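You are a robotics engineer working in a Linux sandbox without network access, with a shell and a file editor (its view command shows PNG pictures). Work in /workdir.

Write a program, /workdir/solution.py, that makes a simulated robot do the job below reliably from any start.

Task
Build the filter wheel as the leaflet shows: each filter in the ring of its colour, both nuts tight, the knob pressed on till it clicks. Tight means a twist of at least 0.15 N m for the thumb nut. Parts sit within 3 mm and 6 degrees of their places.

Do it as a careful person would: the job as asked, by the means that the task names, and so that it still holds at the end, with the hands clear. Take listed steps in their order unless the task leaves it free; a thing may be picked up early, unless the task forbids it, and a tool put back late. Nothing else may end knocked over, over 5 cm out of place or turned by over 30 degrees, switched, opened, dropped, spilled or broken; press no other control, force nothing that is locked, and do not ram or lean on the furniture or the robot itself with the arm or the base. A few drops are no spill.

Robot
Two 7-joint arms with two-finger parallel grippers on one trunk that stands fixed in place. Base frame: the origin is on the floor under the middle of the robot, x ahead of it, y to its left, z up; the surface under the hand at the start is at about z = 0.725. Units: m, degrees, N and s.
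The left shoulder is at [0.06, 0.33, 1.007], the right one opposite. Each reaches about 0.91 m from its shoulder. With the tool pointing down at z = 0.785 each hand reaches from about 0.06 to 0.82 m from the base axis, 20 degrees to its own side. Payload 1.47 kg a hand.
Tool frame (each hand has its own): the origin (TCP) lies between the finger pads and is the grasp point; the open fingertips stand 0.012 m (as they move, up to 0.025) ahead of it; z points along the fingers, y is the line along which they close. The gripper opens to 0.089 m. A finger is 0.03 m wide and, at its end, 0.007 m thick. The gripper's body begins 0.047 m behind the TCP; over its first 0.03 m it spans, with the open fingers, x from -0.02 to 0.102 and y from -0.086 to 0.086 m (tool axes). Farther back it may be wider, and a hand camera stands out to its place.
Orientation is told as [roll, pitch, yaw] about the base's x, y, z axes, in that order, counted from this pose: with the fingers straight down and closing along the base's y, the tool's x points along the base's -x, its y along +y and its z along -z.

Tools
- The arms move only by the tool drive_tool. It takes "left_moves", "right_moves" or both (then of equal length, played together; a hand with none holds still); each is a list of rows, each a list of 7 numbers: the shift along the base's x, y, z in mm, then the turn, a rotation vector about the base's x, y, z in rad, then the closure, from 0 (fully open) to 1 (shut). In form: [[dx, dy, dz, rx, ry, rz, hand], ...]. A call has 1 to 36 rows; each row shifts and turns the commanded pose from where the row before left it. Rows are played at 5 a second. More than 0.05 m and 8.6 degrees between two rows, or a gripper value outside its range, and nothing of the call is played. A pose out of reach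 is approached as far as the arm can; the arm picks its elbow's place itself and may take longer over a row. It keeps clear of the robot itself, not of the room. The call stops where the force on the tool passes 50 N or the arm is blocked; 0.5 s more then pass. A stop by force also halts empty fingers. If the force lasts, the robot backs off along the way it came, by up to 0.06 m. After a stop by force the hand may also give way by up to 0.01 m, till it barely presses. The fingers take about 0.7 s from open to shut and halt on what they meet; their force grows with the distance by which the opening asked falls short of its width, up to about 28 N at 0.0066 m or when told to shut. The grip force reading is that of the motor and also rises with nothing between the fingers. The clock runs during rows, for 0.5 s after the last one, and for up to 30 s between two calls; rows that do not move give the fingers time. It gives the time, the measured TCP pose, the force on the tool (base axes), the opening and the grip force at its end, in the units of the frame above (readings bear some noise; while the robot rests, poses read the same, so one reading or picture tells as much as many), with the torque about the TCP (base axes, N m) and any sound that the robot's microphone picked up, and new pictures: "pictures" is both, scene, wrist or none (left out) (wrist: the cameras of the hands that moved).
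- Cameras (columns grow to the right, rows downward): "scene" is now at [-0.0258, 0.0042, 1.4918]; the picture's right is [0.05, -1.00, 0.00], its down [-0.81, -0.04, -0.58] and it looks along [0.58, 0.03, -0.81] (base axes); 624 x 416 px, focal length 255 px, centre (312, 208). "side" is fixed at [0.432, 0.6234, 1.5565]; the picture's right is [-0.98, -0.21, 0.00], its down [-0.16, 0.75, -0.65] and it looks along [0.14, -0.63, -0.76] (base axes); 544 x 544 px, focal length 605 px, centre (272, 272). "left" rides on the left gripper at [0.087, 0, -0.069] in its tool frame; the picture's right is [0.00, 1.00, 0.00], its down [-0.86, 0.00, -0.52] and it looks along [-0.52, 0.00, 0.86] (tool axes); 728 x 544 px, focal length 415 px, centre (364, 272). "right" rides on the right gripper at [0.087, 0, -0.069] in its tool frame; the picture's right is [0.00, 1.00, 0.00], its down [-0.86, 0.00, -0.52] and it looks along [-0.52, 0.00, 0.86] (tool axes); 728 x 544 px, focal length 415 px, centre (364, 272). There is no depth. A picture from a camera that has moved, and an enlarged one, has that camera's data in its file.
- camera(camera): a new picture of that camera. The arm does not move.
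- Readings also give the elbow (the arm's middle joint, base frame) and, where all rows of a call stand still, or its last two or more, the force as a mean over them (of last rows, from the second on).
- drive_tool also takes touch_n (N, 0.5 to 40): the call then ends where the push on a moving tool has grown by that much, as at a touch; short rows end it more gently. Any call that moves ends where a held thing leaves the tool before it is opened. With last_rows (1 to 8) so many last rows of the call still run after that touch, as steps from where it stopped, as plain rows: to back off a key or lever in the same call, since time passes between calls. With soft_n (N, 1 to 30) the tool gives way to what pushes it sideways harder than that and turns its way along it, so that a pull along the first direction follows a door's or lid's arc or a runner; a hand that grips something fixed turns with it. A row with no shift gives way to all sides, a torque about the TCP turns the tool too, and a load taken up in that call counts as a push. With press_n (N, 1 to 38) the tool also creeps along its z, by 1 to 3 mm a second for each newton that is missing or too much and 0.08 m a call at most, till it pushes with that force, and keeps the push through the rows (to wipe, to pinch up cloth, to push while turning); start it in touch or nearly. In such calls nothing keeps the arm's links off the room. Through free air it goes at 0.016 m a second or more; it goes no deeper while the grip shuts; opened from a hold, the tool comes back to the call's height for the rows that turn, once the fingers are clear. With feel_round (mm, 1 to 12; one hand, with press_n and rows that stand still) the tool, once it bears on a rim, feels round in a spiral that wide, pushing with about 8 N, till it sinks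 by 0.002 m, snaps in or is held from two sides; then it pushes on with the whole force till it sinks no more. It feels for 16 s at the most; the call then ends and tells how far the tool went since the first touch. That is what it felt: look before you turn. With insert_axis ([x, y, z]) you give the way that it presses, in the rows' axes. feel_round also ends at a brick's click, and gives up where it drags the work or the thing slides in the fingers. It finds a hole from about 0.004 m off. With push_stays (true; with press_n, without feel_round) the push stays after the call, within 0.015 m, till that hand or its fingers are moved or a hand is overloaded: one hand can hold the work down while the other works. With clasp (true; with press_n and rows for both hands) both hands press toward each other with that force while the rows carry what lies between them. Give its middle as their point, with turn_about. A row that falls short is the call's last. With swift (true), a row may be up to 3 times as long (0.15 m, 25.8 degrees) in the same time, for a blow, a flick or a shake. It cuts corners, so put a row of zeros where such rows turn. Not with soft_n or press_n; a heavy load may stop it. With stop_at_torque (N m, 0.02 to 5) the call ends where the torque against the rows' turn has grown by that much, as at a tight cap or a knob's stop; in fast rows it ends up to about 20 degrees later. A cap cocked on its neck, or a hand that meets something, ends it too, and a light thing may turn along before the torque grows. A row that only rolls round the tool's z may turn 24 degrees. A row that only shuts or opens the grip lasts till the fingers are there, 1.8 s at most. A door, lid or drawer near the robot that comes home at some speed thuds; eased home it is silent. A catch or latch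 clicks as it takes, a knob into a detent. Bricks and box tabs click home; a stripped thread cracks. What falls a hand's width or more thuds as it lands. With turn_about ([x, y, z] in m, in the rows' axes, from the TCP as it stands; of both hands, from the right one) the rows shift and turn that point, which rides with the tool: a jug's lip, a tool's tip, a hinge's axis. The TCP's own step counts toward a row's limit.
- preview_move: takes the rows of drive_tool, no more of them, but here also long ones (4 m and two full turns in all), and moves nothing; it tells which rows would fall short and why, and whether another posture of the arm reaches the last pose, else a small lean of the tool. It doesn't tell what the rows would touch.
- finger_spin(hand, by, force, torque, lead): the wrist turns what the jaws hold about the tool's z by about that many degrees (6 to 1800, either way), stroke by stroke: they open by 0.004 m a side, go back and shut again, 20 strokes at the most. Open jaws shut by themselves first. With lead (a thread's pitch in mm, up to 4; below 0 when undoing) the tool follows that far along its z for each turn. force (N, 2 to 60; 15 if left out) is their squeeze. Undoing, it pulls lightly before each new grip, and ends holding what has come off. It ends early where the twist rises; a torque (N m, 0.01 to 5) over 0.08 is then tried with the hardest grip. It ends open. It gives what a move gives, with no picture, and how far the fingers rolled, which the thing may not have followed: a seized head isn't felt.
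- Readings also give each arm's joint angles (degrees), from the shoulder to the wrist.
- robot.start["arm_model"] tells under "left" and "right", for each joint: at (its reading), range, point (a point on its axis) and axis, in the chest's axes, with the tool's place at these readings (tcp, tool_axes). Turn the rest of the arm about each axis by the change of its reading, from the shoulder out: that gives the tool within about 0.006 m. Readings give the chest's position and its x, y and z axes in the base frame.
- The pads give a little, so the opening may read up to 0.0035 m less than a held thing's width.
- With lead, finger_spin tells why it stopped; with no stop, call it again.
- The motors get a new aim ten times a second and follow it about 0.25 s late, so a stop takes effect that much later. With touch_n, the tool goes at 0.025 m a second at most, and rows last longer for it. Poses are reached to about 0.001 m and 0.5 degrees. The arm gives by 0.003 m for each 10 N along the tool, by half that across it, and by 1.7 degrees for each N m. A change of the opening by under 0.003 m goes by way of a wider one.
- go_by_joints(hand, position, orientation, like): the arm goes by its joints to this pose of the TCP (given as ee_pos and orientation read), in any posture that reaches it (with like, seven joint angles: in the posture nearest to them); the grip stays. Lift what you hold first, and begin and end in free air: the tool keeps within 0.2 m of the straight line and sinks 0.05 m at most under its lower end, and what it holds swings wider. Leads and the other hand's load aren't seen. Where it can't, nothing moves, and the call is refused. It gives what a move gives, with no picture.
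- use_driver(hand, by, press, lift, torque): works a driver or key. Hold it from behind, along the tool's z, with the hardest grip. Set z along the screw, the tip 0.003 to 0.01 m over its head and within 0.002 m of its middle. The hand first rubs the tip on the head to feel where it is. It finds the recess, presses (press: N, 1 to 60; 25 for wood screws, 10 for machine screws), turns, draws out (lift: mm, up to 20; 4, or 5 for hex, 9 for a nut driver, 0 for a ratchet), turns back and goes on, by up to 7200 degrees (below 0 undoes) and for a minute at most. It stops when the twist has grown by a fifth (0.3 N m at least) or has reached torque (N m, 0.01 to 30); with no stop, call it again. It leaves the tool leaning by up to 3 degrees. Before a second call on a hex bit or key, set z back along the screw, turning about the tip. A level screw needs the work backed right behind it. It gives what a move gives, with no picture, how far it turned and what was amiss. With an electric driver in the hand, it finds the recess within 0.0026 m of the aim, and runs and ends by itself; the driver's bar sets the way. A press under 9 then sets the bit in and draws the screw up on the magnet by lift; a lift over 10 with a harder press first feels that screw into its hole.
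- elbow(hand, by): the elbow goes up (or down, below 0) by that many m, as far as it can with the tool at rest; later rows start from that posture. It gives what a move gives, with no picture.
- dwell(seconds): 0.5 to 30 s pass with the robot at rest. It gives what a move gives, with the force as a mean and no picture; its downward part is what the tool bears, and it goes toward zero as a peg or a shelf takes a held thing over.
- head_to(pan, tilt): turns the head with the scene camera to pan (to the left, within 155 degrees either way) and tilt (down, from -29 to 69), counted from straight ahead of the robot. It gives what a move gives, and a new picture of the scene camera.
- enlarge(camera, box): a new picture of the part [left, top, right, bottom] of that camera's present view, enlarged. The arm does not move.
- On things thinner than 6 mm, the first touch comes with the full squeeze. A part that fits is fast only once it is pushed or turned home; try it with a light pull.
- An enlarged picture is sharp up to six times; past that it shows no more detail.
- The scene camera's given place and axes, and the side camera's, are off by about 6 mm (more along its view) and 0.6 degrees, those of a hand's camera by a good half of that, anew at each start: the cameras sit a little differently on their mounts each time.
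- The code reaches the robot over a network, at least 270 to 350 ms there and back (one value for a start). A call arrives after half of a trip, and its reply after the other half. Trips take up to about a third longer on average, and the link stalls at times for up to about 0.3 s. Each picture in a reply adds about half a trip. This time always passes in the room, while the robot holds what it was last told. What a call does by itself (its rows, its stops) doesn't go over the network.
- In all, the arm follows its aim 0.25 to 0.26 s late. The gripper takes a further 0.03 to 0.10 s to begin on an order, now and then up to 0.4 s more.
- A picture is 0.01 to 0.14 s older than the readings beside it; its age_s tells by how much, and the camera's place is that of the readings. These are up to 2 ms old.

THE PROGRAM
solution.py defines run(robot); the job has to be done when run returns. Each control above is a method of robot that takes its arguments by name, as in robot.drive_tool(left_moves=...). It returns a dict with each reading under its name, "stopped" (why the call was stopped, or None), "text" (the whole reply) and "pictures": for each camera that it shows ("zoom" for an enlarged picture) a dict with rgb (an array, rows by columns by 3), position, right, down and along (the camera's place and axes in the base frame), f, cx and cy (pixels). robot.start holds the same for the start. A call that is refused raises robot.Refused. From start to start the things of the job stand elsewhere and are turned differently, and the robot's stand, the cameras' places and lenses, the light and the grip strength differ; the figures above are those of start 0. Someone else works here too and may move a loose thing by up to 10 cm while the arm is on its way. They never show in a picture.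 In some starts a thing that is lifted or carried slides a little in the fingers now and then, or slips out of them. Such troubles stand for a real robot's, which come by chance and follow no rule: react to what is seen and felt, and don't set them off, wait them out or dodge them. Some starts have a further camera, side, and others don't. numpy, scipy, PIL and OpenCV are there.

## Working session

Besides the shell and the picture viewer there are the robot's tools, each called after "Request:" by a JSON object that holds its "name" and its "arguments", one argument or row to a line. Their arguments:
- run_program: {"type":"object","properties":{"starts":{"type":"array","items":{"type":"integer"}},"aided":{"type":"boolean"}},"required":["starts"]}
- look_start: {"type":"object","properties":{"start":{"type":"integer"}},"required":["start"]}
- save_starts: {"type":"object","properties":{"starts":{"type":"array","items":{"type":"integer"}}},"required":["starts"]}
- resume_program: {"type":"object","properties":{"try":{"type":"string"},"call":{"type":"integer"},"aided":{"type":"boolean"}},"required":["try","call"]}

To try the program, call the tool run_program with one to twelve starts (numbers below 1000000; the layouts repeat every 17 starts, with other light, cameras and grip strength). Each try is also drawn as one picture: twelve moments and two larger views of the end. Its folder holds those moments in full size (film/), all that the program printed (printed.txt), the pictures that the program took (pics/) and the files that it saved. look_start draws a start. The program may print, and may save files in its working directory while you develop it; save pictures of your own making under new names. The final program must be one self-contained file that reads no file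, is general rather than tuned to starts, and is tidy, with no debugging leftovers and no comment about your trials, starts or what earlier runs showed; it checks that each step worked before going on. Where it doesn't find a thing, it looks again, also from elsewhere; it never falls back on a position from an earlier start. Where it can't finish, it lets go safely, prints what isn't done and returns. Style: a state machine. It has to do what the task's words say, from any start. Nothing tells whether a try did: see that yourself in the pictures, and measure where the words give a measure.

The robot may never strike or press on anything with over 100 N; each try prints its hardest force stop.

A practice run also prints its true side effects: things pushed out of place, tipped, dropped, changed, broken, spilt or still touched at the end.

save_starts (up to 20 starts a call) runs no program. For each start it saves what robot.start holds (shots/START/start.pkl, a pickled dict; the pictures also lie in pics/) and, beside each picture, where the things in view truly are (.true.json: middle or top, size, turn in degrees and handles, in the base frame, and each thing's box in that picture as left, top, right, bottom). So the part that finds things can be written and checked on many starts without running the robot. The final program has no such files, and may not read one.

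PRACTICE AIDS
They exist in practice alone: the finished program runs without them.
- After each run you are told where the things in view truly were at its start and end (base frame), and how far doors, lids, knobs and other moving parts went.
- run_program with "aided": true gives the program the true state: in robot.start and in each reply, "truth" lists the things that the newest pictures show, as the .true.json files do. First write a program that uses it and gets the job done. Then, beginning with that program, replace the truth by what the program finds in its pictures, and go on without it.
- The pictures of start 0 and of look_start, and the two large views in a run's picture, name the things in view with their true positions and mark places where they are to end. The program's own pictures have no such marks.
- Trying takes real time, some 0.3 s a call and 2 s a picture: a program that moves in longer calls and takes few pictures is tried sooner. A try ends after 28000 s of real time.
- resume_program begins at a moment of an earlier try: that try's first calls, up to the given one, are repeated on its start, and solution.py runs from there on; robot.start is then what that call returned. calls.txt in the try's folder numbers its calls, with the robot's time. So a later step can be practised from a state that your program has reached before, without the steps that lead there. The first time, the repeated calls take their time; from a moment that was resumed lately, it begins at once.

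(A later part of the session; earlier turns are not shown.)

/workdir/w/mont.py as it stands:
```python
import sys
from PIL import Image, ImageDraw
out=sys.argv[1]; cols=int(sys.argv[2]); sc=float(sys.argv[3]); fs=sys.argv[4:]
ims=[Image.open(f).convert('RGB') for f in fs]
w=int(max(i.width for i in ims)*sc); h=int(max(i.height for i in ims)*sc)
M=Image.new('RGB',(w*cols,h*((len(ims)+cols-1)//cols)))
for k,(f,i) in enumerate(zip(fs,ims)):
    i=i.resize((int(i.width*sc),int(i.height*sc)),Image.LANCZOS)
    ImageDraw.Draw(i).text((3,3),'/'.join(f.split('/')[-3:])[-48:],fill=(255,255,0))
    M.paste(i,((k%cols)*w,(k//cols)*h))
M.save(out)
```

View /workdir/w/m.png

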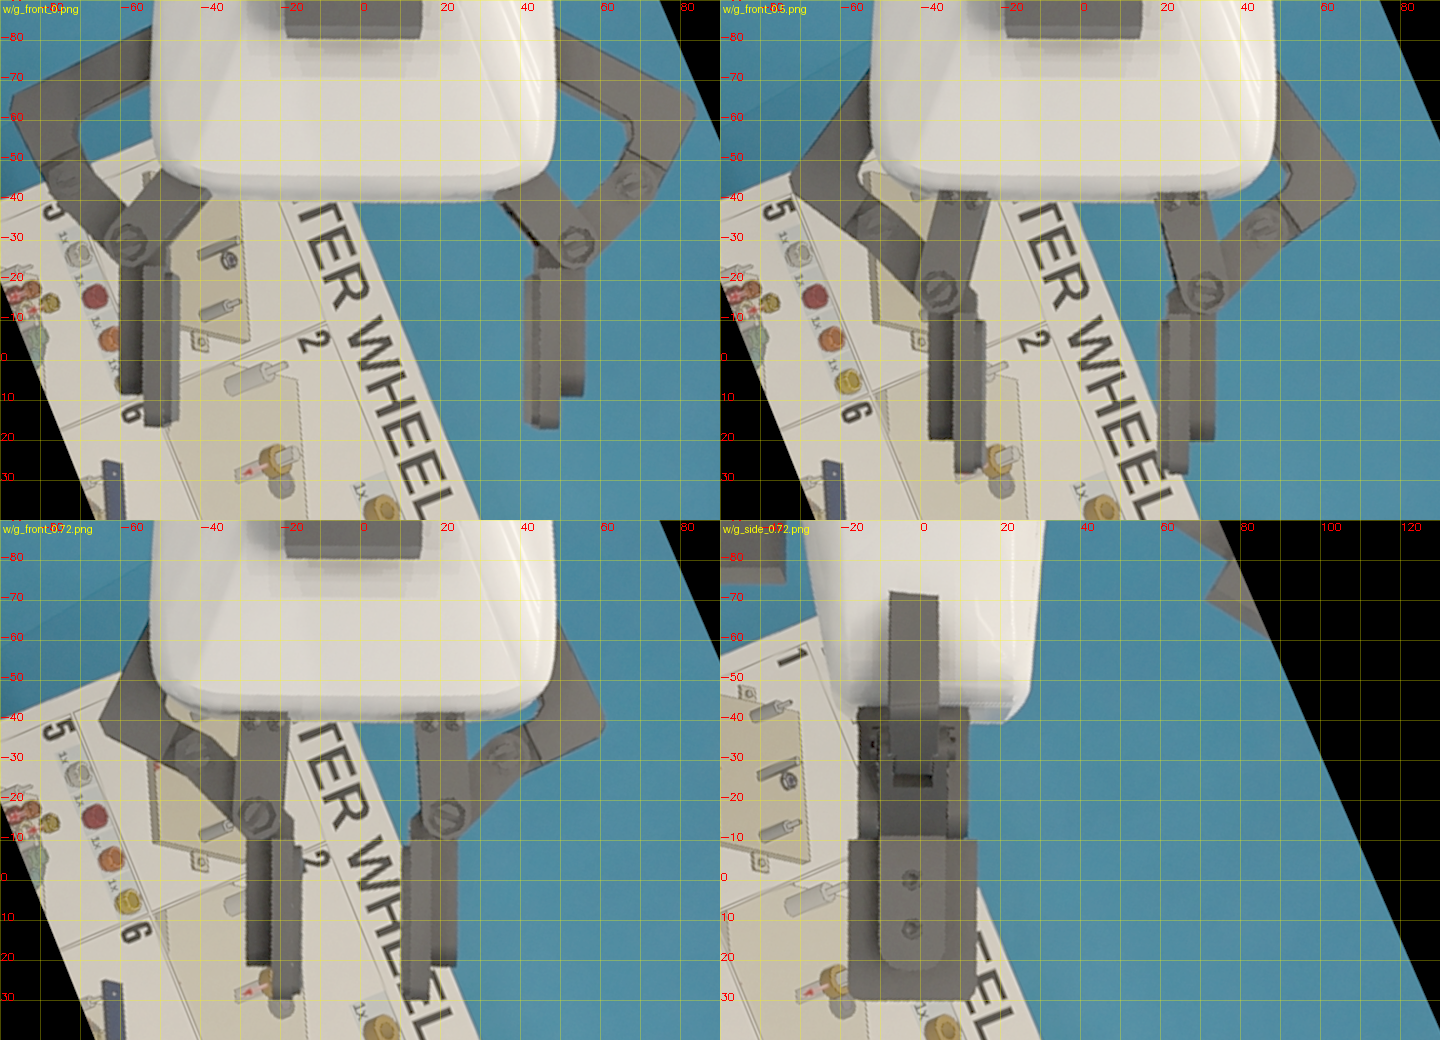

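View /workdir/w/m2.png

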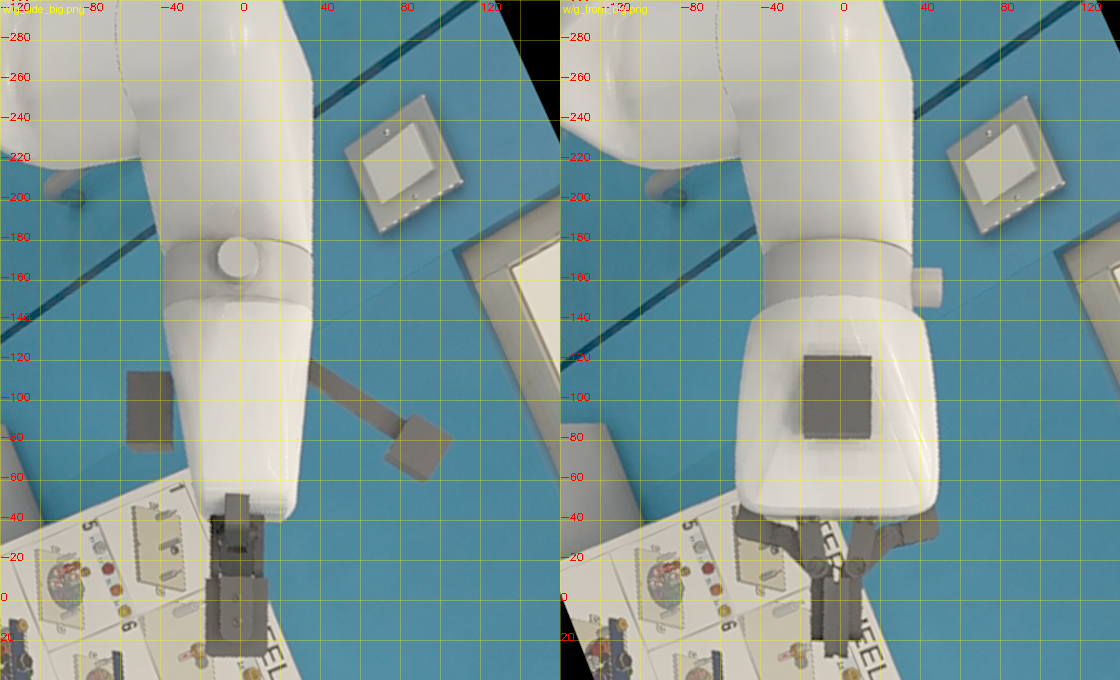

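```bash
mkdir -p /workdir/dev; cd /workdir; cat > dev/lab.py <<'EOF'
"""Throw-away helpers for experiments."""
import numpy as np, pickle, cv2
from scipy.spatial.transform import Rotation as Rot
D=np.diag([-1.,1,-1]); CAM=np.array([0.087,0,-0.069])
SH={"left":np.array([0.06,0.33,1.007]),"right":np.array([0.06,-0.33,1.007])}
def RR(yaw,pitch=0,roll=0): return Rot.from_euler("xyz",[roll,pitch,yaw],degrees=True).as_matrix()@D
def tip(w): return (12+np.sqrt(55**2-(w*500-8.93)**2)-42.04)/1000
def proj(p,X):
    d=np.array(X)-p["position"]; z=d@p["along"]
    return p["cx"]+p["f"]*(d@p["right"])/z, p["cy"]+p["f"]*(d@p["down"])/z, z
class Arm:
    def __init__(s,robot,hand):
        s.robot,s.hand=robot,hand; s.r=robot.start; s.c=1-s.r[hand+"_gripper_width"]/0.0888
        if s.r[hand+"_finger_force"]>3: s.c=1.0
        s.c=min(max(s.c,0),1)
    def g(s,k): return s.r[s.hand+"_"+k]
    @property
    def p(s): return np.array(s.g("ee_pos"))
    @property
    def R(s): e=s.g("orientation"); return RR(e[2],e[1],e[0])
    def az(s,p): d=p-SH[s.hand]; return np.degrees(np.arctan2(d[1],d[0]))
    def drive(s,rows,**k):
        k.setdefault("pictures","none")
        s.r=s.robot.drive_tool(**{s.hand+"_moves":[[float(v) for v in r] for r in rows]},**k); return s.r
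    def go(s,p,yaw=None,pitch=None,step=0.035,**k):
        p=np.array(p,float); e=s.g("orientation"); p0=s.p
        q7=s.g("joint angles")[6]; psi=180+(q7 if s.hand=="left" else -q7)
        y0=e[2]+360*round((s.az(p0)+psi-e[2])/360)
        if yaw is None: y1=y0
        else: y1=s.az(p)+(yaw-s.az(p))%360
        if pitch is None: pitch=round(e[1])
        n=int(max(np.linalg.norm(p-p0)/step,np.hypot(y1-y0,pitch-e[1])/7.5))+1
        rows=[];Rp=s.R
        for i in range(1,n+1):
            t=i/n; R=RR(y0+t*(y1-y0),e[1]+t*(pitch-e[1]),e[0]*(1-t))
            rows.append([*((p-p0)/n*1000),*Rot.from_matrix(R@Rp.T).as_rotvec(),s.c]); Rp=R
        for i in range(0,n,36):
            s.drive(rows[i:i+36],**k)
            if s.r["stopped"]: break
        return s.r
    def grip(s,w):
        s.c=float(np.clip(1-w/0.0888,0,1)); return s.drive([[0]*6+[s.c]]*2)
    def view(s,X,yaw,pitch,dist,up=0.15):
        R=RR(yaw,pitch); d=R@(np.array([-0.517,0,0.856])-up*np.array([-0.856,0,-0.517])); d/=np.linalg.norm(d)
        return s.go(np.array(X)-dist*d-R@CAM,yaw,pitch)
    def shot(s,X=None,rad=None):
        if X is None: return s.robot.camera(camera=s.hand)["pictures"][s.hand]
        R=s.R; p=dict(position=s.p+R@CAM,right=R[:,1],down=R@[-0.856,0,-0.517],along=R@[-0.517,0,0.856],f=414.8,cx=364,cy=272)
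        u,v,z=proj(p,X); h=min(max(rad*p["f"]/z,46),271); w=h*728/544
        u=min(max(u,w),728-w); v=min(max(v,h),544-h)
        return s.robot.enlarge(camera=s.hand,box=[int(u-w),int(v-h),int(u+w),int(v+h)])["pictures"]["zoom"]
    def say(s,tag=""):
        print(tag,"t",s.r["time"],s.g("ee_pos"),s.g("orientation"),"F",s.g("force"),"T",s.g("wrist_torque"),"w",s.g("gripper_width"),s.g("finger_force"),"|",s.r["stopped"],{k:v for k,v in s.r.items() if not k.startswith(("left_","right_","chest","head","left j","right j")) and k not in("stopped","text","time","pictures","truth")})
EOF
cat > solution.py <<'EOF'
import sys; sys.path.insert(0,"/workdir/dev")
from lab import *
def run(robot):
    S={}
    L,R=Arm(robot,"left"),Arm(robot,"right")
    R.go([0.28,-0.48,1.05],-60,0); L.r=R.r
    def rec(n,X,rad): S[n]=(L.shot(X,rad),dict(p=L.p,o=L.g("orientation")))
    X=[0.403,0.187,0.738]
    for k,(y,p,d) in enumerate([(30,0,0.22),(90,25,0.2),(150,-15,0.25),(200,20,0.18),(270,0,0.2),(180,30,0.35)]):
        L.view(X,y,p,d); L.say(f"disc{k}"); rec(f"disc{k}",X,0.068)
    X=[0.595,0.02,0.76]
    for k,(y,p,d) in enumerate([(150,25,0.28),(240,0,0.26),(190,10,0.24),(90,10,0.26),(10,0,0.26),(0,-30,0.28)]):
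        L.view(X,y,p,d); L.say(f"base{k}"); rec(f"base{k}",X,0.11); rec(f"shaft{k}",[0.595,0.02,0.785],0.03); rec(f"post{k}",[0.595,0.095,0.785],0.03)
    L.go(L.p+[0,0,0.08])
    for n,X,rad in (("nut",[0.47,0.032,0.733],0.02),("filt",[0.428,-0.129,0.734],0.02),("bush",[0.641,-0.104,0.731],0.02),("knob",[0.72,-0.008,0.735],0.022),("bar",[0.644,0.256,0.73],0.10)):
        for k,(y,p,d) in enumerate([(150,28,0.22),(10,-15,0.24)]):
            L.view(X,y,p,d); rec(f"{n}{k}",X,rad)
    pickle.dump(S,open("S.pkl","wb"))
EOF
```

```text
(no output)
```

Request:
{"name": "run_program", "arguments": {
  "starts": [0],
  "aided": true
}}

```text
start 0: the program ran to its end; ended at 106 s after 58 calls; force stops 0; side effects: none; picture: runs/007_start0/film.png
truly, at the start (base frame, m): spacer bush middle [0.641, -0.104, 0.731], turned -22.0 degrees; filter disc middle [0.403, 0.187, 0.738], turned -68.0 degrees; purple filter middle [0.686, 0.095, 0.734], turned 12.0 degrees; blue filter middle [0.407, -0.24, 0.734], turned -103.0 degrees; teal filter middle [0.509, -0.131, 0.734], turned -119.0 degrees; green filter middle [0.428, -0.129, 0.734], turned 56.0 degrees; yellow filter middle [0.583, -0.187, 0.734], turned -14.0 degrees; orange filter middle [0.717, 0.138, 0.734], turned -175.0 degrees; red filter middle [0.576, -0.123, 0.734], turned 174.0 degrees; white filter middle [0.653, -0.255, 0.734], turned 13.0 degrees; bridge bar middle [0.644, 0.256, 0.73], turned -93.0 degrees; thumb nut middle [0.407, -0.04, 0.733], turned 84.0 degrees; thumb nut middle [0.47, 0.032, 0.733], turned 134.0 degrees; wheel knob middle [0.72, -0.008, 0.735], turned -97.0 degrees; clamp washer middle [0.505, -0.425, 0.729], turned -90.0 degrees; rotor thumb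 nut middle [0.58, -0.42, 0.733], turned 90.0 degrees
truly, at the end (base frame, m): spacer bush middle [0.641, -0.104, 0.731], turned -22.0 degrees; filter disc middle [0.403, 0.187, 0.738], turned -68.0 degrees; purple filter middle [0.686, 0.095, 0.734], turned 12.0 degrees; blue filter middle [0.407, -0.24, 0.734], turned -103.0 degrees; teal filter middle [0.509, -0.131, 0.734], turned -119.0 degrees; green filter middle [0.428, -0.129, 0.734], turned 56.0 degrees; yellow filter middle [0.583, -0.187, 0.734], turned -14.0 degrees; orange filter middle [0.717, 0.138, 0.734], turned -175.0 degrees; red filter middle [0.576, -0.123, 0.734], turned 174.0 degrees; white filter middle [0.653, -0.255, 0.734], turned 13.0 degrees; bridge bar middle [0.644, 0.256, 0.73], turned -93.0 degrees; thumb nut middle [0.407, -0.04, 0.733], turned 84.0 degrees; thumb nut middle [0.47, 0.032, 0.733], turned 134.0 degrees; wheel knob middle [0.72, -0.008, 0.735], turned -97.0 degrees; filter wheel leaflet middle [0.87, 0.017, 0.858], turned -91.0 degrees; clamp washer middle [0.505, -0.425, 0.729], turned -90.0 degrees
disc0 t 4.7 [0.4039, 0.188, 0.8719] [0.1, 0.1, 29.9] F [-0.6, 0.3, 0.0] T [-0.01, -0.01, 0.0] w 0.0888 0.1 | None {}
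disc1 t 7.9 [0.4035, 0.2447, 0.8377] [-0.1, 24.7, 90.1] F [-0.9, 0.0, 0.2] T [0.05, 0.01, -0.01] w 0.0888 0.1 | None {}
disc2 t 11.2 [0.4467, 0.1616, 0.8924] [0.0, -15.1, 150.1] F [-1.2, 0.1, 0.4] T [0.02, 0.06, 0.0] w 0.0888 0.0 | None {}
disc3 t 14.5 [0.3561, 0.1703, 0.8238] [-0.1, 20.3, -160.3] F [0.4, -0.5, 0.2] T [0.0, -0.02, -0.01] w 0.0888 0.0 | None {}
disc4 t 17.9 [0.404, 0.1763, 0.8541] [0.0, -0.1, -89.8] F [0.1, -0.2, -0.9] T [0.01, 0.01, 0.05] w 0.0888 0.0 | None {}
disc5 t 21.9 [0.3145, 0.1874, 0.9801] [-0.1, 30.1, 179.5] F [-0.2, 0.6, -0.6] T [0.0, 0.0, -0.03] w 0.0888 0.1 | None {}
base0 t 24.9 [0.5445, 0.0493, 0.9404] [0.4, 24.8, 150.4] F [0.5, -0.8, -0.6] T [0.03, 0.02, -0.04] w 0.0888 0.0 | None {}
base1 t 30.0 [0.6004, 0.0329, 0.9323] [-0.5, 0.1, -120.1] F [-0.6, 0.3, -0.4] T [0.02, 0.01, 0.01] w 0.0888 0.1 | None {}
base2 t 33.8 [0.5742, 0.0161, 0.9112] [0.3, 10.2, -169.9] F [-0.2, -0.1, -0.3] T [-0.01, 0.02, 0.03] w 0.0888 0.1 | None {}
base3 t 39.1 [0.5948, 0.0357, 0.9301] [-0.3, 9.8, 89.9] F [0.0, 0.1, -0.7] T [-0.03, -0.03, 0.02] w 0.0888 0.1 | None {}
base4 t 43.7 [0.5826, 0.0183, 0.9324] [0.1, 0.3, 10.1] F [-0.2, 0.0, 0.0] T [-0.05, 0.04, -0.01] w 0.0888 0.1 | None {}
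base5 t 47.6 [0.4822, 0.0204, 0.9131] [-0.2, -30.2, 0.1] F [0.5, -0.2, 0.5] T [0.0, 0.02, 0.03] w 0.0888 0.0 | None {}
```

```bash
cd /workdir; cat > dev/vis0.py <<'EOF'
import numpy as np, cv2
from scipy.spatial.transform import Rotation as Rot
from scipy.optimize import least_squares
class View:
    def __init__(s,p,mount=np.zeros(6)):
        s.rgb=p["rgb"]; s.img=cv2.GaussianBlur(p["rgb"].astype(np.float32),(0,0),0.8)
        M=np.array([p["right"],p["down"],p["along"]],float).T
        U,_,Vt=np.linalg.svd(M); s.R0=U@Vt; s.p0=np.array(p["position"],float)
        s.f,s.c=p["f"],np.array([p["cx"],p["cy"]])-0.5; s.set(mount)
    def set(s,m): s.R=s.R0@Rot.from_rotvec(m[3:]).as_matrix(); s.p=s.p0+s.R0@m[:3]; return s
    def project(s,X): d=(np.asarray(X)-s.p)@s.R; return s.c+s.f*d[...,:2]/d[...,2:]
    def depth(s,X): return (np.asarray(X)-s.p)@s.R[:,2]
    def ray(s,uv): uv=np.asarray(uv,float); return np.concatenate([(uv-s.c)/s.f,np.ones(uv.shape[:-1]+(1,))],-1)@s.R.T
    def at(s,uv,z): d=s.ray(uv); return s.p+d*((z-s.p[2])/d[...,2:])
    def sample(s,uv,img=None):
        uv=uv.astype(np.float32); sh=uv.shape[:-1]; uv=uv.reshape(sh[0],-1,2)
        return cv2.remap(s.img if img is None else img,uv[...,0],uv[...,1],cv2.INTER_LINEAR,borderMode=cv2.BORDER_REPLICATE).reshape(sh+(3,))
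    def edges(s,P,T,reach):
        uv=s.project(P); t=s.project(P+1e-4*T)-uv; t/=np.linalg.norm(t,axis=1,keepdims=True); n=np.c_[t[:,1],-t[:,0]]
        r=np.maximum(reach*s.f/s.depth(P),2.5); K=2*int(np.ceil(r.max()*1.5))+1
        a=np.linspace(-1,1,K); off=a[None]*r[:,None]; g=0
        for j in(-1.5,0,1.5):
            q=uv[:,None]+off[...,None]*n[:,None]+j*t[:,None]
            g=g+s.sample(q+0.7*n[:,None])-s.sample(q-0.7*n[:,None])
        g=np.linalg.norm(g,axis=2)/3; i=np.clip(np.argmax(g*(1-0.5*a**2),1),1,K-2); k=np.arange(len(P))
        l,m,h=g[k,i-1],g[k,i],g[k,i+1]; d=np.clip(0.5*(l-h)/np.minimum(l-2*m+h,-1e-6),-1,1)
        o=off[k,i]+d*2*r/(K-1); H,W=s.rgb.shape[:2]
        ok=(m>=l)&(m>=h)&(uv[:,0]>3)&(uv[:,0]<W-4)&(uv[:,1]>3)&(uv[:,1]<H-4)
        return uv+o[:,None]*n,n,m*ok
def circle(c,r,n=48,a0=0,a1=2*np.pi):
    a=a0+(a1-a0)*(np.arange(n)+.5)/n; u=np.c_[np.cos(a),np.sin(a),0*a]
    return np.asarray(c)+r*u,np.c_[-u[:,1],u[:,0],0*a]
def line(a,b,n=12):
    a,b=np.asarray(a,float),np.asarray(b,float); t=(np.arange(n)+.5)/n
    return a+t[:,None]*(b-a),np.tile((b-a)/np.linalg.norm(b-a),(n,1))
def sides(v,c,r,z0,z1,n=10):
    d=v.p[:2]-c[:2]; D=np.linalg.norm(d); a=np.arctan2(d[1],d[0]); b=np.arccos(min(r/D,1))
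    return cat([line([*(c[:2]+r*np.array([np.cos(a+s*b),np.sin(a+s*b)])),z0],[*(c[:2]+r*np.array([np.cos(a+s*b),np.sin(a+s*b)])),z1],n) for s in(1,-1)])
def cat(L): return np.vstack([l[0] for l in L]),np.vstack([l[1] for l in L])
def fit(views,model,x,reaches,prior=None,thr=6):
    """model(x,view,i)->(P,T); the model may set the view's mount"""
    x=np.array(x,float)
    for reach in reaches:
        obs=[]
        for i,v in enumerate(views):
            P,T=model(x,v,i); q,n,g=v.edges(P,T,reach); obs.append((q,n,(g>thr)*v.depth(P)/v.f))
        def res(x):
            out=[]
            for i,(v,(q,n,w)) in enumerate(zip(views,obs)):
                P=model(x,v,i)[0]; out.append(((v.project(P)-q)*n).sum(1)*w*1000)
            return np.concatenate(out+([prior(x)] if prior else []))
        x=least_squares(res,x,loss="cauchy",f_scale=max(reach*250,0.1),x_scale=1e-3,max_nfev=15).x
    r=res(x); return x,r
def draw(v,P,name=None,im=None,col=(255,0,255)):
    im=(255*(v.rgb/255.)**0.7).astype("uint8") if im is None else im
    for u in v.project(P): cv2.circle(im,(int(round(u[0]*16)),int(round(u[1]*16))),14,col,-1,cv2.LINE_AA,4)
    if name: cv2.imwrite(name,im[...,::-1])
    return im
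EOF
cat > w/cal1.py <<'EOF'
import sys,pickle; sys.path.insert(0,'dev')
from vis0 import *
np.set_printoptions(precision=3,suppress=True,linewidth=150)
S=pickle.load(open('runs/007_start0/S.pkl','rb'))
V=[View(S[f'disc{k}'][0]) for k in range(6)]
def rings(d,R=0.044,r=0.0145): return cat([circle([d[0]+R*np.cos(d[3]-k*np.pi/4),d[1]+R*np.sin(d[3]-k*np.pi/4),d[2]],r,32) for k in range(8)])
# per view first: colour blobs give a start
per=[]
for v in V:
    best=None
    for dx in np.arange(-8,9,2)*1e-3:
      for dy in np.arange(-8,9,2)*1e-3:
        d=[.403+dx,.187+dy,.735,np.radians(-158)]
        a=v.sample(v.project(rings(d,r=0.013)[0])[None]).max(2).mean()-v.sample(v.project(rings(d,r=0.016)[0])[None]).max(2).mean()
        if best is None or a>best[0]: best=(a,d)
    x,r=fit([v],lambda x,v,i:rings(x,0.044,x[4]),best[1]+[0.0145],[0.0015,0.001,0.0005]); per.append(x); print(x*1000,np.median(abs(r)))
obs=[]
for v,x in zip(V,per):
    q,n,g=v.edges(*rings(x,0.044,x[4]),0.0005); obs.append((q,n,(g>6)))
def res(x):
    return np.concatenate([((v.set(x[:6]).project(rings(x[6:10],x[10],x[11])[0])-q)*n).sum(1)*w*v.depth(x[6:9])/v.f*1000 for v,(q,n,w) in zip(V,obs)])
x=least_squares(res,[0]*6+[.403,.187,.735,np.radians(-158),.044,.0145],loss='cauchy',f_scale=0.3,x_scale=1e-3).x
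print(x[:3]*1000,np.degrees(x[3:6]),x[6:9]*1000,np.degrees(x[9]),x[10:]*1000)
r=res(x).reshape(6,-1); print(np.sqrt((r**2).mean(1)))
np.save('w/mount0.npy',x[:6])
for v in V:
    v.set(x[:6]); y,r=fit([v],lambda y,v,i:rings(y,x[10],x[11]),x[6:10],[0.001,0.0005]); print((y-x[6:10])*1000,np.median(abs(r)))
EOF
python3 w/cal1.py
```

```text
[  400.499   187.746   733.372 -2747.205    14.482] 0.023032469396326076
[  400.892   185.817   733.348 -2746.077    14.479] 0.012899112828471681
[  403.363   185.278   733.564 -2747.86     14.481] 0.04412980728929439
[  404.403   186.075   732.935 -2745.75     14.48 ] 0.025325357453022952
[  404.152   188.589   732.836 -2747.037    14.477] 0.030437420329473143
[  403.385   186.398   736.86  -2745.164    14.479] 0.018977504308746694
[-2.811  2.252 -4.289] [0.034 0.277 0.247] [402.506 187.253 733.423] -157.52507454485098 [44.984 14.805]
[0.06  0.031 0.068 0.05  0.074 0.029]
[ 0.01  -0.079  0.066 -0.275] 0.017154021233950358
[-0.018 -0.004 -0.081 -0.347] 0.016482130268982625
[ 0.003  0.059  0.054 -0.038] 0.013947384785846962
[-0.03  -0.059 -0.019  0.199] 0.012877930981466813
[ 0.029  0.073 -0.079  0.05 ] 0.01476883748685816
[ 0.004 -0.026  0.035  0.284] 0.012235659238438331
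```

```bash
cd /workdir; cat > w/m1.py <<'EOF'
import sys,pickle; sys.path.insert(0,'dev')
from vis0 import *
S=pickle.load(open('runs/007_start0/S.pkl','rb'))
for k,v in S.items(): cv2.imwrite(f'w/s_{k}.png',v[0]['rgb'][...,::-1])
EOF
python3 w/m1.py; cd w; python3 mont.py m.png 3 0.75 s_base0.png s_base1.png s_base4.png s_shaft0.png s_shaft1.png s_shaft4.png s_post0.png s_post1.png s_post5.png
```

```text
(no output)
```

View /workdir/w/m.png

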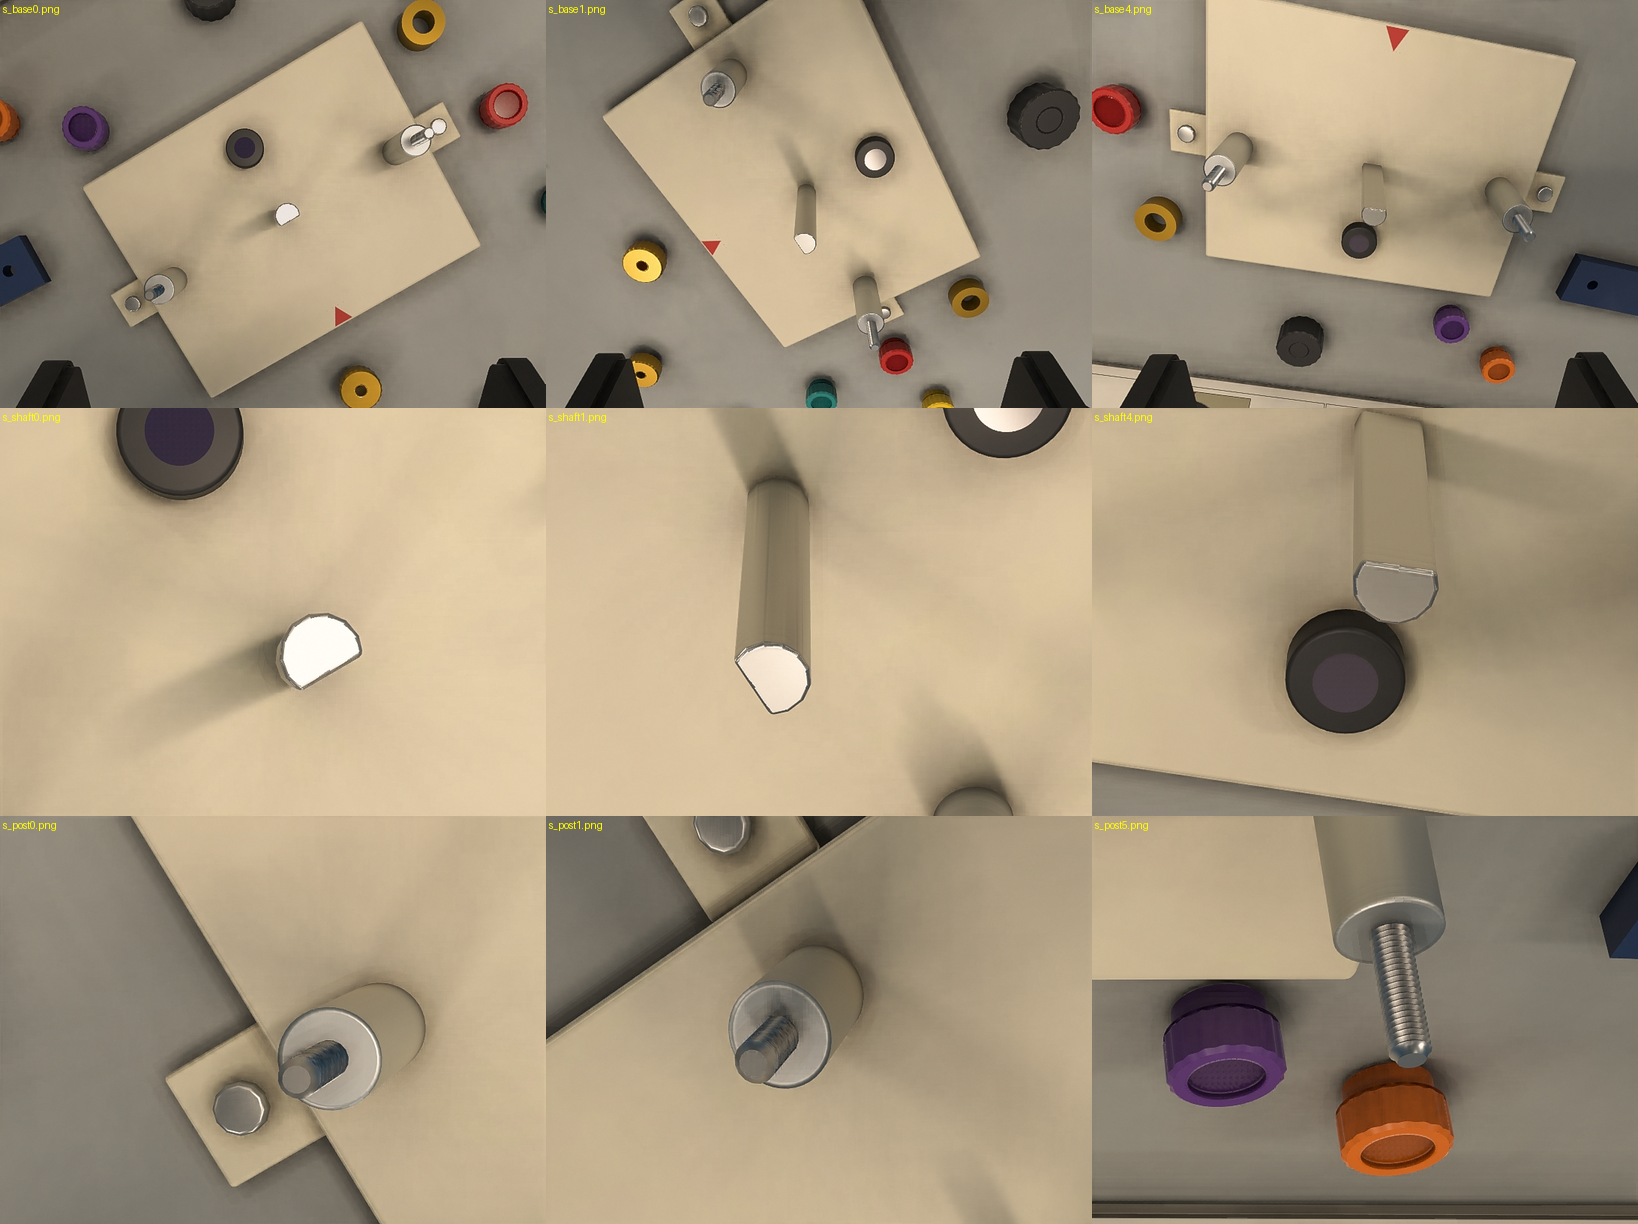

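```bash
cd /workdir; cat > w/m2.py <<'EOF'
import sys,pickle; sys.path.insert(0,'dev')
from vis0 import *
np.set_printoptions(precision=2,suppress=True,linewidth=150)
S=pickle.load(open('runs/007_start0/S.pkl','rb')); m=np.load('w/mount0.npy')
V={k:View(v[0],m) for k,v in S.items()}
def tri(**k):
    A=0;b=0
    for n,uv in k.items():
        d=V[n].ray(np.array(uv)/0.75); d/=np.linalg.norm(d); M=np.eye(3)-np.outer(d,d); A=A+M; b=b+M@V[n].p
    return np.linalg.solve(A,b)*1000
print('shaft',tri(shaft0=(320,247),shaft1=(225,271),shaft4=(304,178)))
print('stud',tri(post0=(296,264),post1=(207,250),post5=(317,242)))
print('post',tri(post0=(329,243),post1=(234,219),post5=(297,114)))
print('sensor',tri(base0=(245,147),base1=(329,158),base4=(267,243)))
t=tri(base0=(341,316),base1=(166,246),base4=(305,36)); print('tri',t)
for uv in [(84,187),(362,22),(480,245),(211,397)]: print(V['base0'].at(np.array(uv)/.75,t[2]/1000)*1000)
for uv in [(1386-1092,26),(1409-1092,30),(1394-1092,51)]: print(V['base4'].at(np.array(uv)/.75,t[2]/1000)*1000)
print('screw',tri(post0=(241,292),post1=(176,12)), 'tab',[V['post0'].at(np.array(uv)/.75,0.729)*1000 for uv in[(166,264),(233,370)]])
EOF
python3 w/m2.py; cd w; python3 mont.py m.png 4 0.55 s_nut0.png s_filt0.png s_bush0.png s_knob0.png s_nut1.png s_filt1.png s_bush1.png s_knob1.png s_bar0.png s_bar1.png s_base2.png s_base5.png
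```

```text
shaft [584.76  20.36 802.76]
stud [584.48  96.22 800.67]
post [584.61  96.47 778.44]
sensor [629.96  20.3  743.29]
tri [514.94  20.16 737.7 ]
[657.96 113.24 737.7 ]
[657.77 -73.69 737.7 ]
[510.78 -73.53 737.7 ]
[510.91 113.93 737.7 ]
[511.24  14.46 737.7 ]
[511.01  26.14 737.7 ]
[521.68  20.66 737.7 ]
screw [584.56 126.77 731.8 ] tab [array([595.91, 136.6 , 729.  ]), array([573.09, 136.38, 729.  ])]
```

View /workdir/w/m.png

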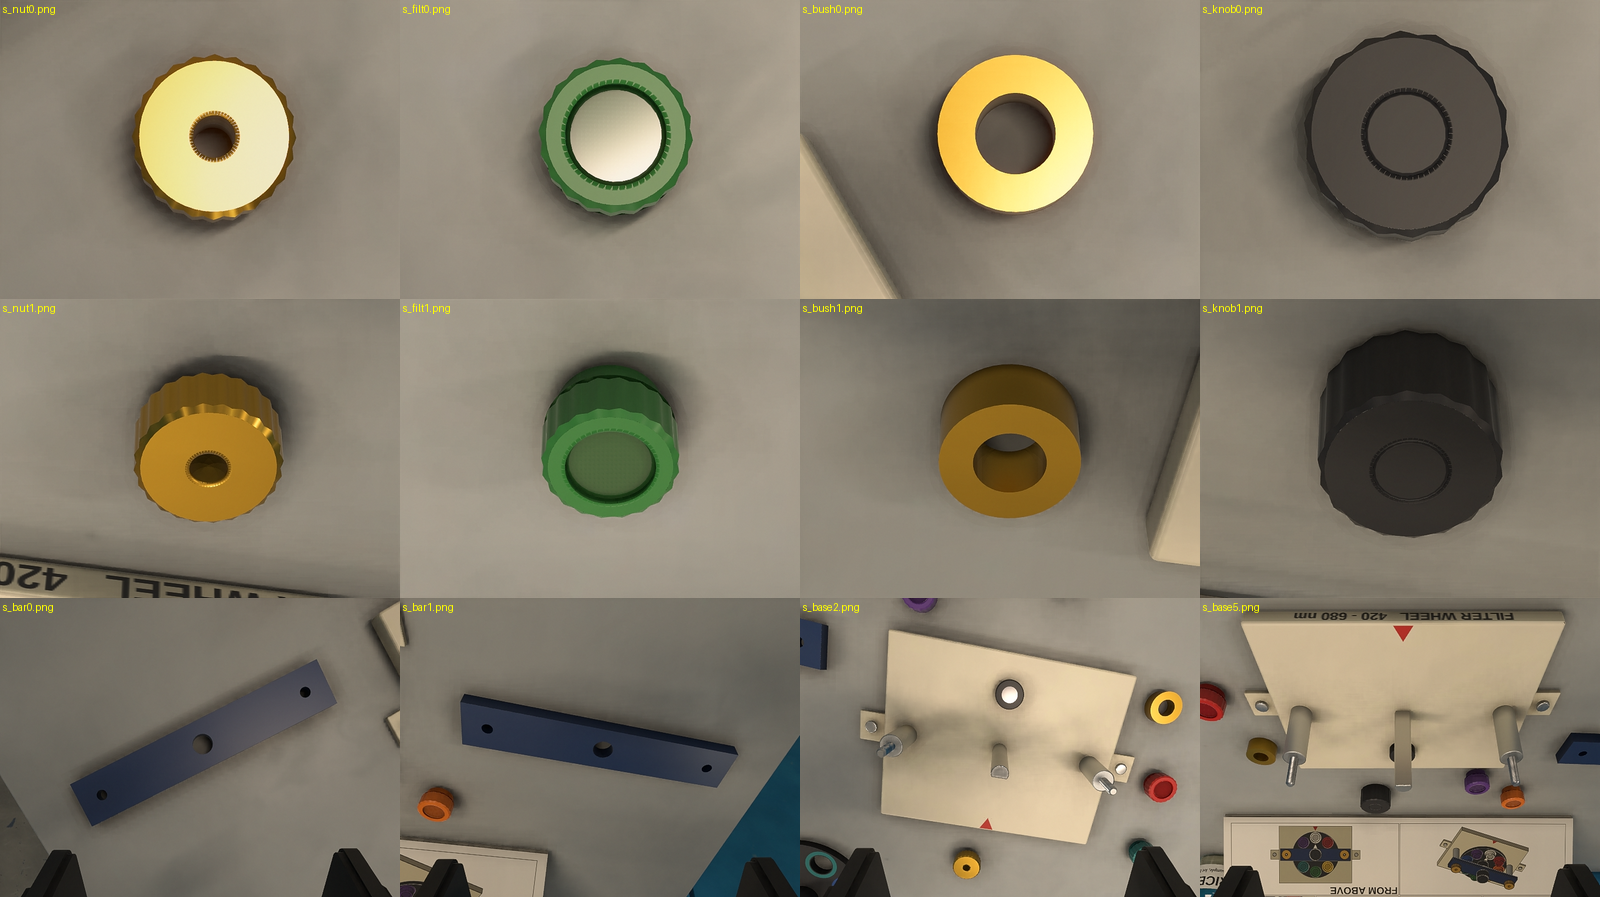

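```bash
cd /workdir; cat > w/m3.py <<'EOF'
import sys,pickle; sys.path.insert(0,'dev')
from vis0 import *
np.set_printoptions(precision=2,suppress=True,linewidth=150)
S=pickle.load(open('runs/007_start0/S.pkl','rb')); m=np.load('w/mount0.npy')
V={k:View(v[0],m) for k,v in S.items()}
def prof(v,c,rmax):
    rs=np.arange(0.5,rmax,0.05)*1e-3
    I=np.array([v.sample(v.project(circle(c,r,180)[0])[None])[0] for r in rs])
    g=np.median(np.linalg.norm(I[2:]-I[:-2],axis=2),1); rs=rs[1:-1]*1000
    return [(round(rs[i],2),int(g[i])) for i in range(1,len(g)-1) if g[i]>g[i-1] and g[i]>=g[i+1] and g[i]>2]
for n,c,r in (("nut",[.47,.032,.741],.012),("filt",[.428,-.129,.743],.0110),("bush",[.641,-.104,.737],.012),("knob",[.72,-.008,.745],.0148)):
    x,res=fit([V[n+'0'],V[n+'1']],lambda x,v,i:circle(x[:3],x[3],90),c+[r],[0.0008,0.0005,0.0003,0.0002],thr=3)
    print(n,x*1000,np.median(abs(res)),prof(V[n+'0'],x[:3],18))
    # silhouettes by height
    v=V[n+'1']; a=np.arctan2(*(v.p-x[:3])[1::-1]); out=[]
    for rr in (x[3]+0.0005,0.010,0.008,0.007):
        zs=np.arange(0.722,0.747,0.0001); I=np.array([v.sample(v.project(circle([x[0],x[1],z],rr,30,a-.5,a+.5)[0])[None])[0].mean(0) for z in zs]); g=np.linalg.norm(I[2:]-I[:-2],axis=1)
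        out.append((round(rr*1000,1),[(round(zs[i+1]*1000,1),int(g[i])) for i in range(1,len(g)-1) if g[i]>g[i-1] and g[i]>=g[i+1] and g[i]>3]))
    print('   ',out[:2])
def barm(x,v,i):
    u=np.array([np.cos(x[3]),np.sin(x[3]),0]); c=x[:3]
    return cat([circle(c,x[4],24),circle(c+x[5]*u,x[6],16),circle(c-x[5]*u,x[6],16)])
x,res=fit([V['bar0'],V['bar1']],barm,[.644,.256,.735,np.radians(87),.006,.076,.0035],[0.002,0.001,0.0005],thr=3); print('bar',x*1000,np.median(abs(res)))
Vd=[V[f'disc{k}'] for k in range(6)]
x,res=fit(Vd,lambda x,v,i:circle(x[:3],x[3],90),[.4025,.18725,.751,.014],[0.0008,0.0005,0.0003],thr=2); print('hub',x*1000,np.median(abs(res)))
c=[.4025+.045*np.cos(np.radians(-157.525)),.18725+.045*np.sin(np.radians(-157.525)),.7334]; print('ring',prof(V['disc1'],c,18)); print('rim',prof(V['disc5'],[.4025,.18725,.733],64)[-3:], prof(V['disc5'],[.4025,.18725,.751],15))
Vb=[V[f'base{k}'] for k in range(6)]
def plate(x,v,i):
    c=x[:3]; u=np.array([np.cos(x[3]),np.sin(x[3]),0]); w=np.array([-u[1],u[0],0])
    C=[c+a*x[4]*u+b*x[5]*w for a,b in((1,1),(-1,1),(-1,-1),(1,-1))]
    return cat([line(C[k],C[(k+1)%4],30) for k in range(4)])
x,res=fit(Vb,plate,[.5845,.0202,.737,0,.0735,.0937],[0.001,0.0006,0.0005]); print('plate',x*1000,np.median(abs(res)))
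x,res=fit(Vb,lambda x,v,i:cat([line([x[0],x[1]+x[3],x[2]],[x[0],x[1]-x[3],x[2]]),line([x[0],x[1]+x[3],x[2]],[x[4],x[1],x[2]]),line([x[0],x[1]-x[3],x[2]],[x[4],x[1],x[2]])]),[.5111,.0202,.7375,.006,.522],[0.001,0.0005]); print('tri',x*1000,np.median(abs(res)))
x,res=fit(Vb[:5],lambda x,v,i:circle(x[:3],x[3]),[.630,.0203,.743,.005],[0.001,0.0005],thr=3); print('eye',x*1000,np.median(abs(res)), prof(V['base0'],x[:3],12))
x,res=fit(Vb[:5],lambda x,v,i:circle(x[:3],x[3]),[.630,.0203,.743,.009],[0.001,0.0005],thr=3); print('sensor',x*1000,np.median(abs(res)))
x,res=fit([V[f'post{k}'] for k in range(6)],lambda x,v,i:circle(x[:3],x[3]),[.5846,.0963,.778,.008],[0.0005,0.0003],thr=3); print('post',x*1000,np.median(abs(res)))
x,res=fit([V[f'shaft{k}'] for k in range(6)],lambda x,v,i:cat([circle(x[:3],x[3],48,-1.9,1.9),line(x[:3]+[-x[4],.004,0],x[:3]+[-x[4],-.004,0])]),[.5846,.0203,.8028,.0048,.0024],[0.0005,0.0003],thr=3); print('shaft',x*1000,np.median(abs(res)))
EOF
python3 w/m3.py | sed 's/np.float64//g'
```

```text
nut [469.28  32.08 740.91  12.02] 0.02499980471084183 [((0.65), 2), ((2.1), 2), ((2.45), 2), ((3.4), 23), ((4.05), 53), ((12.05), 112), ((12.95), 11)]
    [((12.5), [((724.0), 5), ((724.7), 5), ((725.7), 4), ((730.1), 16), ((739.0), 12), ((741.6), 26)]), (10.0, [((726.2), 14), ((735.4), 13), ((738.0), 25)])]
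filt [ 427.38 -128.76  742.51   11.28] 0.0 [((7.05), 5), ((7.3), 4), ((7.7), 31), ((8.3), 20), ((8.75), 5), ((10.85), 3), ((11.25), 6), ((11.35), 5), ((12.0), 2), ((12.15), 2), ((12.3), 2), ((12.5), 2)]
    [((11.8), [((723.2), 6), ((724.5), 5), ((726.7), 6), ((727.7), 8), ((730.7), 16), ((731.5), 14), ((740.6), 14), ((743.2), 10), ((746.4), 7)]), (10.0, [((722.9), 3), ((724.0), 6), ((724.9), 9), ((728.0), 14), ((728.9), 16), ((738.1), 16), ((740.7), 10), ((744.0), 9), ((744.9), 8)])]
bush [ 640.66 -104.14  736.75   12.49] 0.002340110269065992 [((5.25), 2), ((6.25), 13), ((6.65), 7), ((12.35), 10), ((12.6), 9), ((12.75), 10), ((13.05), 3)]
    [((13.0), [((725.5), 36), ((726.1), 3), ((727.0), 3), ((737.5), 47), ((745.7), 15)]), (10.0, [((722.5), 3), ((733.2), 37), ((741.7), 23), ((746.4), 5)])]
knob [719.34  -7.5  745.09  14.99] 0.015195278628437291 [((6.15), 30), ((6.45), 3), ((6.6), 6), ((7.2), 24), ((15.0), 29), ((15.9), 5), ((16.05), 5)]
    [((15.5), [((724.9), 10), ((743.2), 5)]), (10.0, [((735.5), 5)])]
bar [ 643.57  255.96  734.84 1512.21    6.74   76.15    3.44] 0.06713366862741492
hub [402.52 187.26 751.23  13.99] 0.02886836712146574
ring [((10.25), 8), ((11.1), 41), ((14.85), 41)]
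rim [((61.0), 10)] [((6.35), 12), ((13.95), 4)]
plate [584.38  20.28 736.31   1.    74.34  94.52] 0.04545948002829023
tri [511.19  20.19 737.09   5.83 521.94] 0.06536560332421934
eye [629.58  20.34 744.96   5.97] 0.06722898098560176 [((5.95), 4), ((10.05), 3), ((10.95), 15)]
sensor [629.55  20.17 744.6   10.49] 0.0
post [584.53  96.4  778.46   7.92] 0.03575278943544399
shaft [584.6   20.3  802.91   5.26   2.49] 0.025339889099333587
```

```bash
cd /workdir; cat > w/m4.py <<'EOF'
import sys,pickle; sys.path.insert(0,'dev')
from vis0 import *; from lab import *
np.set_printoptions(precision=3,suppress=True,linewidth=150)
S=pickle.load(open('runs/007_start0/S.pkl','rb'))
A=[];B=[]
for k,(p,r) in S.items():
    v=View(p); R=RR(r['o'][2],r['o'][1],r['o'][0])
    a=R.T@(v.p0-r['p'])*1000; b=R.T@v.R0
    if k[:4] in('shaf','post','base'): print(k,a,np.degrees(Rot.from_matrix(b).as_euler('xyz')),p['age_s'])
    if k[:4] not in('shaf','post'): A.append(a);B.append(Rot.from_matrix(b))
print(np.mean(A,0),np.std(A,0)); M=Rot.concatenate(B).mean(); print(M.as_matrix().round(5).tolist(), np.degrees((Rot.concatenate(B)*M.inv()).as_rotvec()).std(0))
EOF
python3 w/m4.py
```

```text
base0 [ 85.629   0.251 -69.932] [-31.051  -0.046  90.009] 0.074
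shaft0 [ 85.589   0.215 -70.171] [-31.019  -0.054  89.99 ] 0.084
post0 [ 85.589   0.215 -70.171] [-31.018  -0.055  89.983] 0.074
base1 [ 86.505   0.06  -69.652] [-31.171   0.007  90.18 ] 0.088
shaft1 [ 86.455  -0.027 -69.752] [-31.163   0.013  90.211] 0.089
post1 [ 86.505   0.059 -69.752] [-31.161   0.02   90.212] 0.092
base2 [ 86.373   0.515 -69.501] [-31.313  -0.138  90.036] 0.096
shaft2 [ 86.39    0.417 -69.499] [-31.322  -0.154  90.013] 0.093
post2 [ 86.39    0.417 -69.499] [-31.323  -0.152  90.009] 0.066
base3 [ 86.706   0.607 -69.561] [-31.185   0.105  89.925] 0.074
shaft3 [ 86.689   0.608 -69.462] [-31.196   0.102  89.891] 0.074
post3 [ 86.689   0.608 -69.462] [-31.196   0.1    89.886] 0.091
base4 [ 86.479   0.224 -69.048] [-31.143  -0.04   90.105] 0.082
shaft4 [ 86.48    0.224 -69.148] [-31.146  -0.041  90.09 ] 0.095
post4 [ 86.48    0.224 -69.148] [-31.15   -0.041  90.09 ] 0.079
base5 [ 86.346  -0.252 -69.924] [-30.969   0.08   90.006] 0.089
shaft5 [ 86.21   -0.353 -69.96 ] [-30.951   0.08   89.993] 0.066
post5 [ 86.21   -0.353 -69.96 ] [-30.943   0.084  89.997] 0.083
[ 86.758   0.176 -69.683] [0.418 0.287 0.33 ]
[[-0.00062, -0.85579, -0.51732], [1.0, -0.00068, -6e-05], [-0.00031, -0.51732, 0.85579]] [0.071 0.093 0.094]
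```

```bash
cd /workdir; python3 - <<'EOF'
import sys,pickle; sys.path.insert(0,'dev')
from vis0 import *; from lab import *
for h in('left','right'):
    A=[];B=[]
    for i in range(17):
        s=pickle.load(open(f'shots/{i}/start.pkl','rb')); v=View(s['pictures'][h]); o=s[h+'_orientation']; R=RR(o[2],o[1],o[0])
        A.append(R.T@(v.p0-s[h+'_ee_pos'])*1000); B.append(Rot.from_matrix(R.T@v.R0))
    print(np.mean(A,0),np.std(A,0),Rot.concatenate(B).mean().as_euler('xyz',degrees=True))
EOF
cat > solution.py <<'EOF'
import sys,time; sys.path.insert(0,"/workdir/dev")
from lab import *
np.set_printoptions(precision=2,suppress=True,linewidth=150)
def run(robot):
    L,R=Arm(robot,"left"),Arm(robot,"right")
    R.go([0.28,-0.48,1.05],-60,0); L.r=R.r
    L.go([0.58,0.02,0.88],150,0)
    rng=np.random.default_rng(0)
    p0=L.shot()["position"]; e0=L.p; tot=np.zeros(3)
    t0=time.time()
    for k in range(22):
        d=np.zeros(3) if k<4 else rng.normal(0,0.6,3) if k<12 else np.array([0,0,(-12,12)[k%2]])
        tot+=d
        kw=dict(touch_n=5) if k>=18 else {}
        r=L.drive([[*d,0,0,0,0]],pictures="wrist" if k%3==0 else "none",**kw)
        a=(r["pictures"]["left"]["position"]-p0)*1000-tot if k%3==0 else ""
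        p=L.shot()["position"]
        print(k,d,"cam err",(p-p0)*1000-tot,"ee err",(L.p-e0)*1000-tot,a,r["time"])
    print(time.time()-t0)
EOF
```

```text
[ 86.74454484  -0.16741407 -69.7825266 ] [0.31651889 0.32541583 0.16625046] [-3.11341842e+01  1.75760320e-02  8.99859116e+01]
[ 86.4058435    0.11946907 -68.38563519] [0.74555475 0.72567508 1.08200392] [-3.11437587e+01  1.31330936e-02  8.99990556e+01]
```

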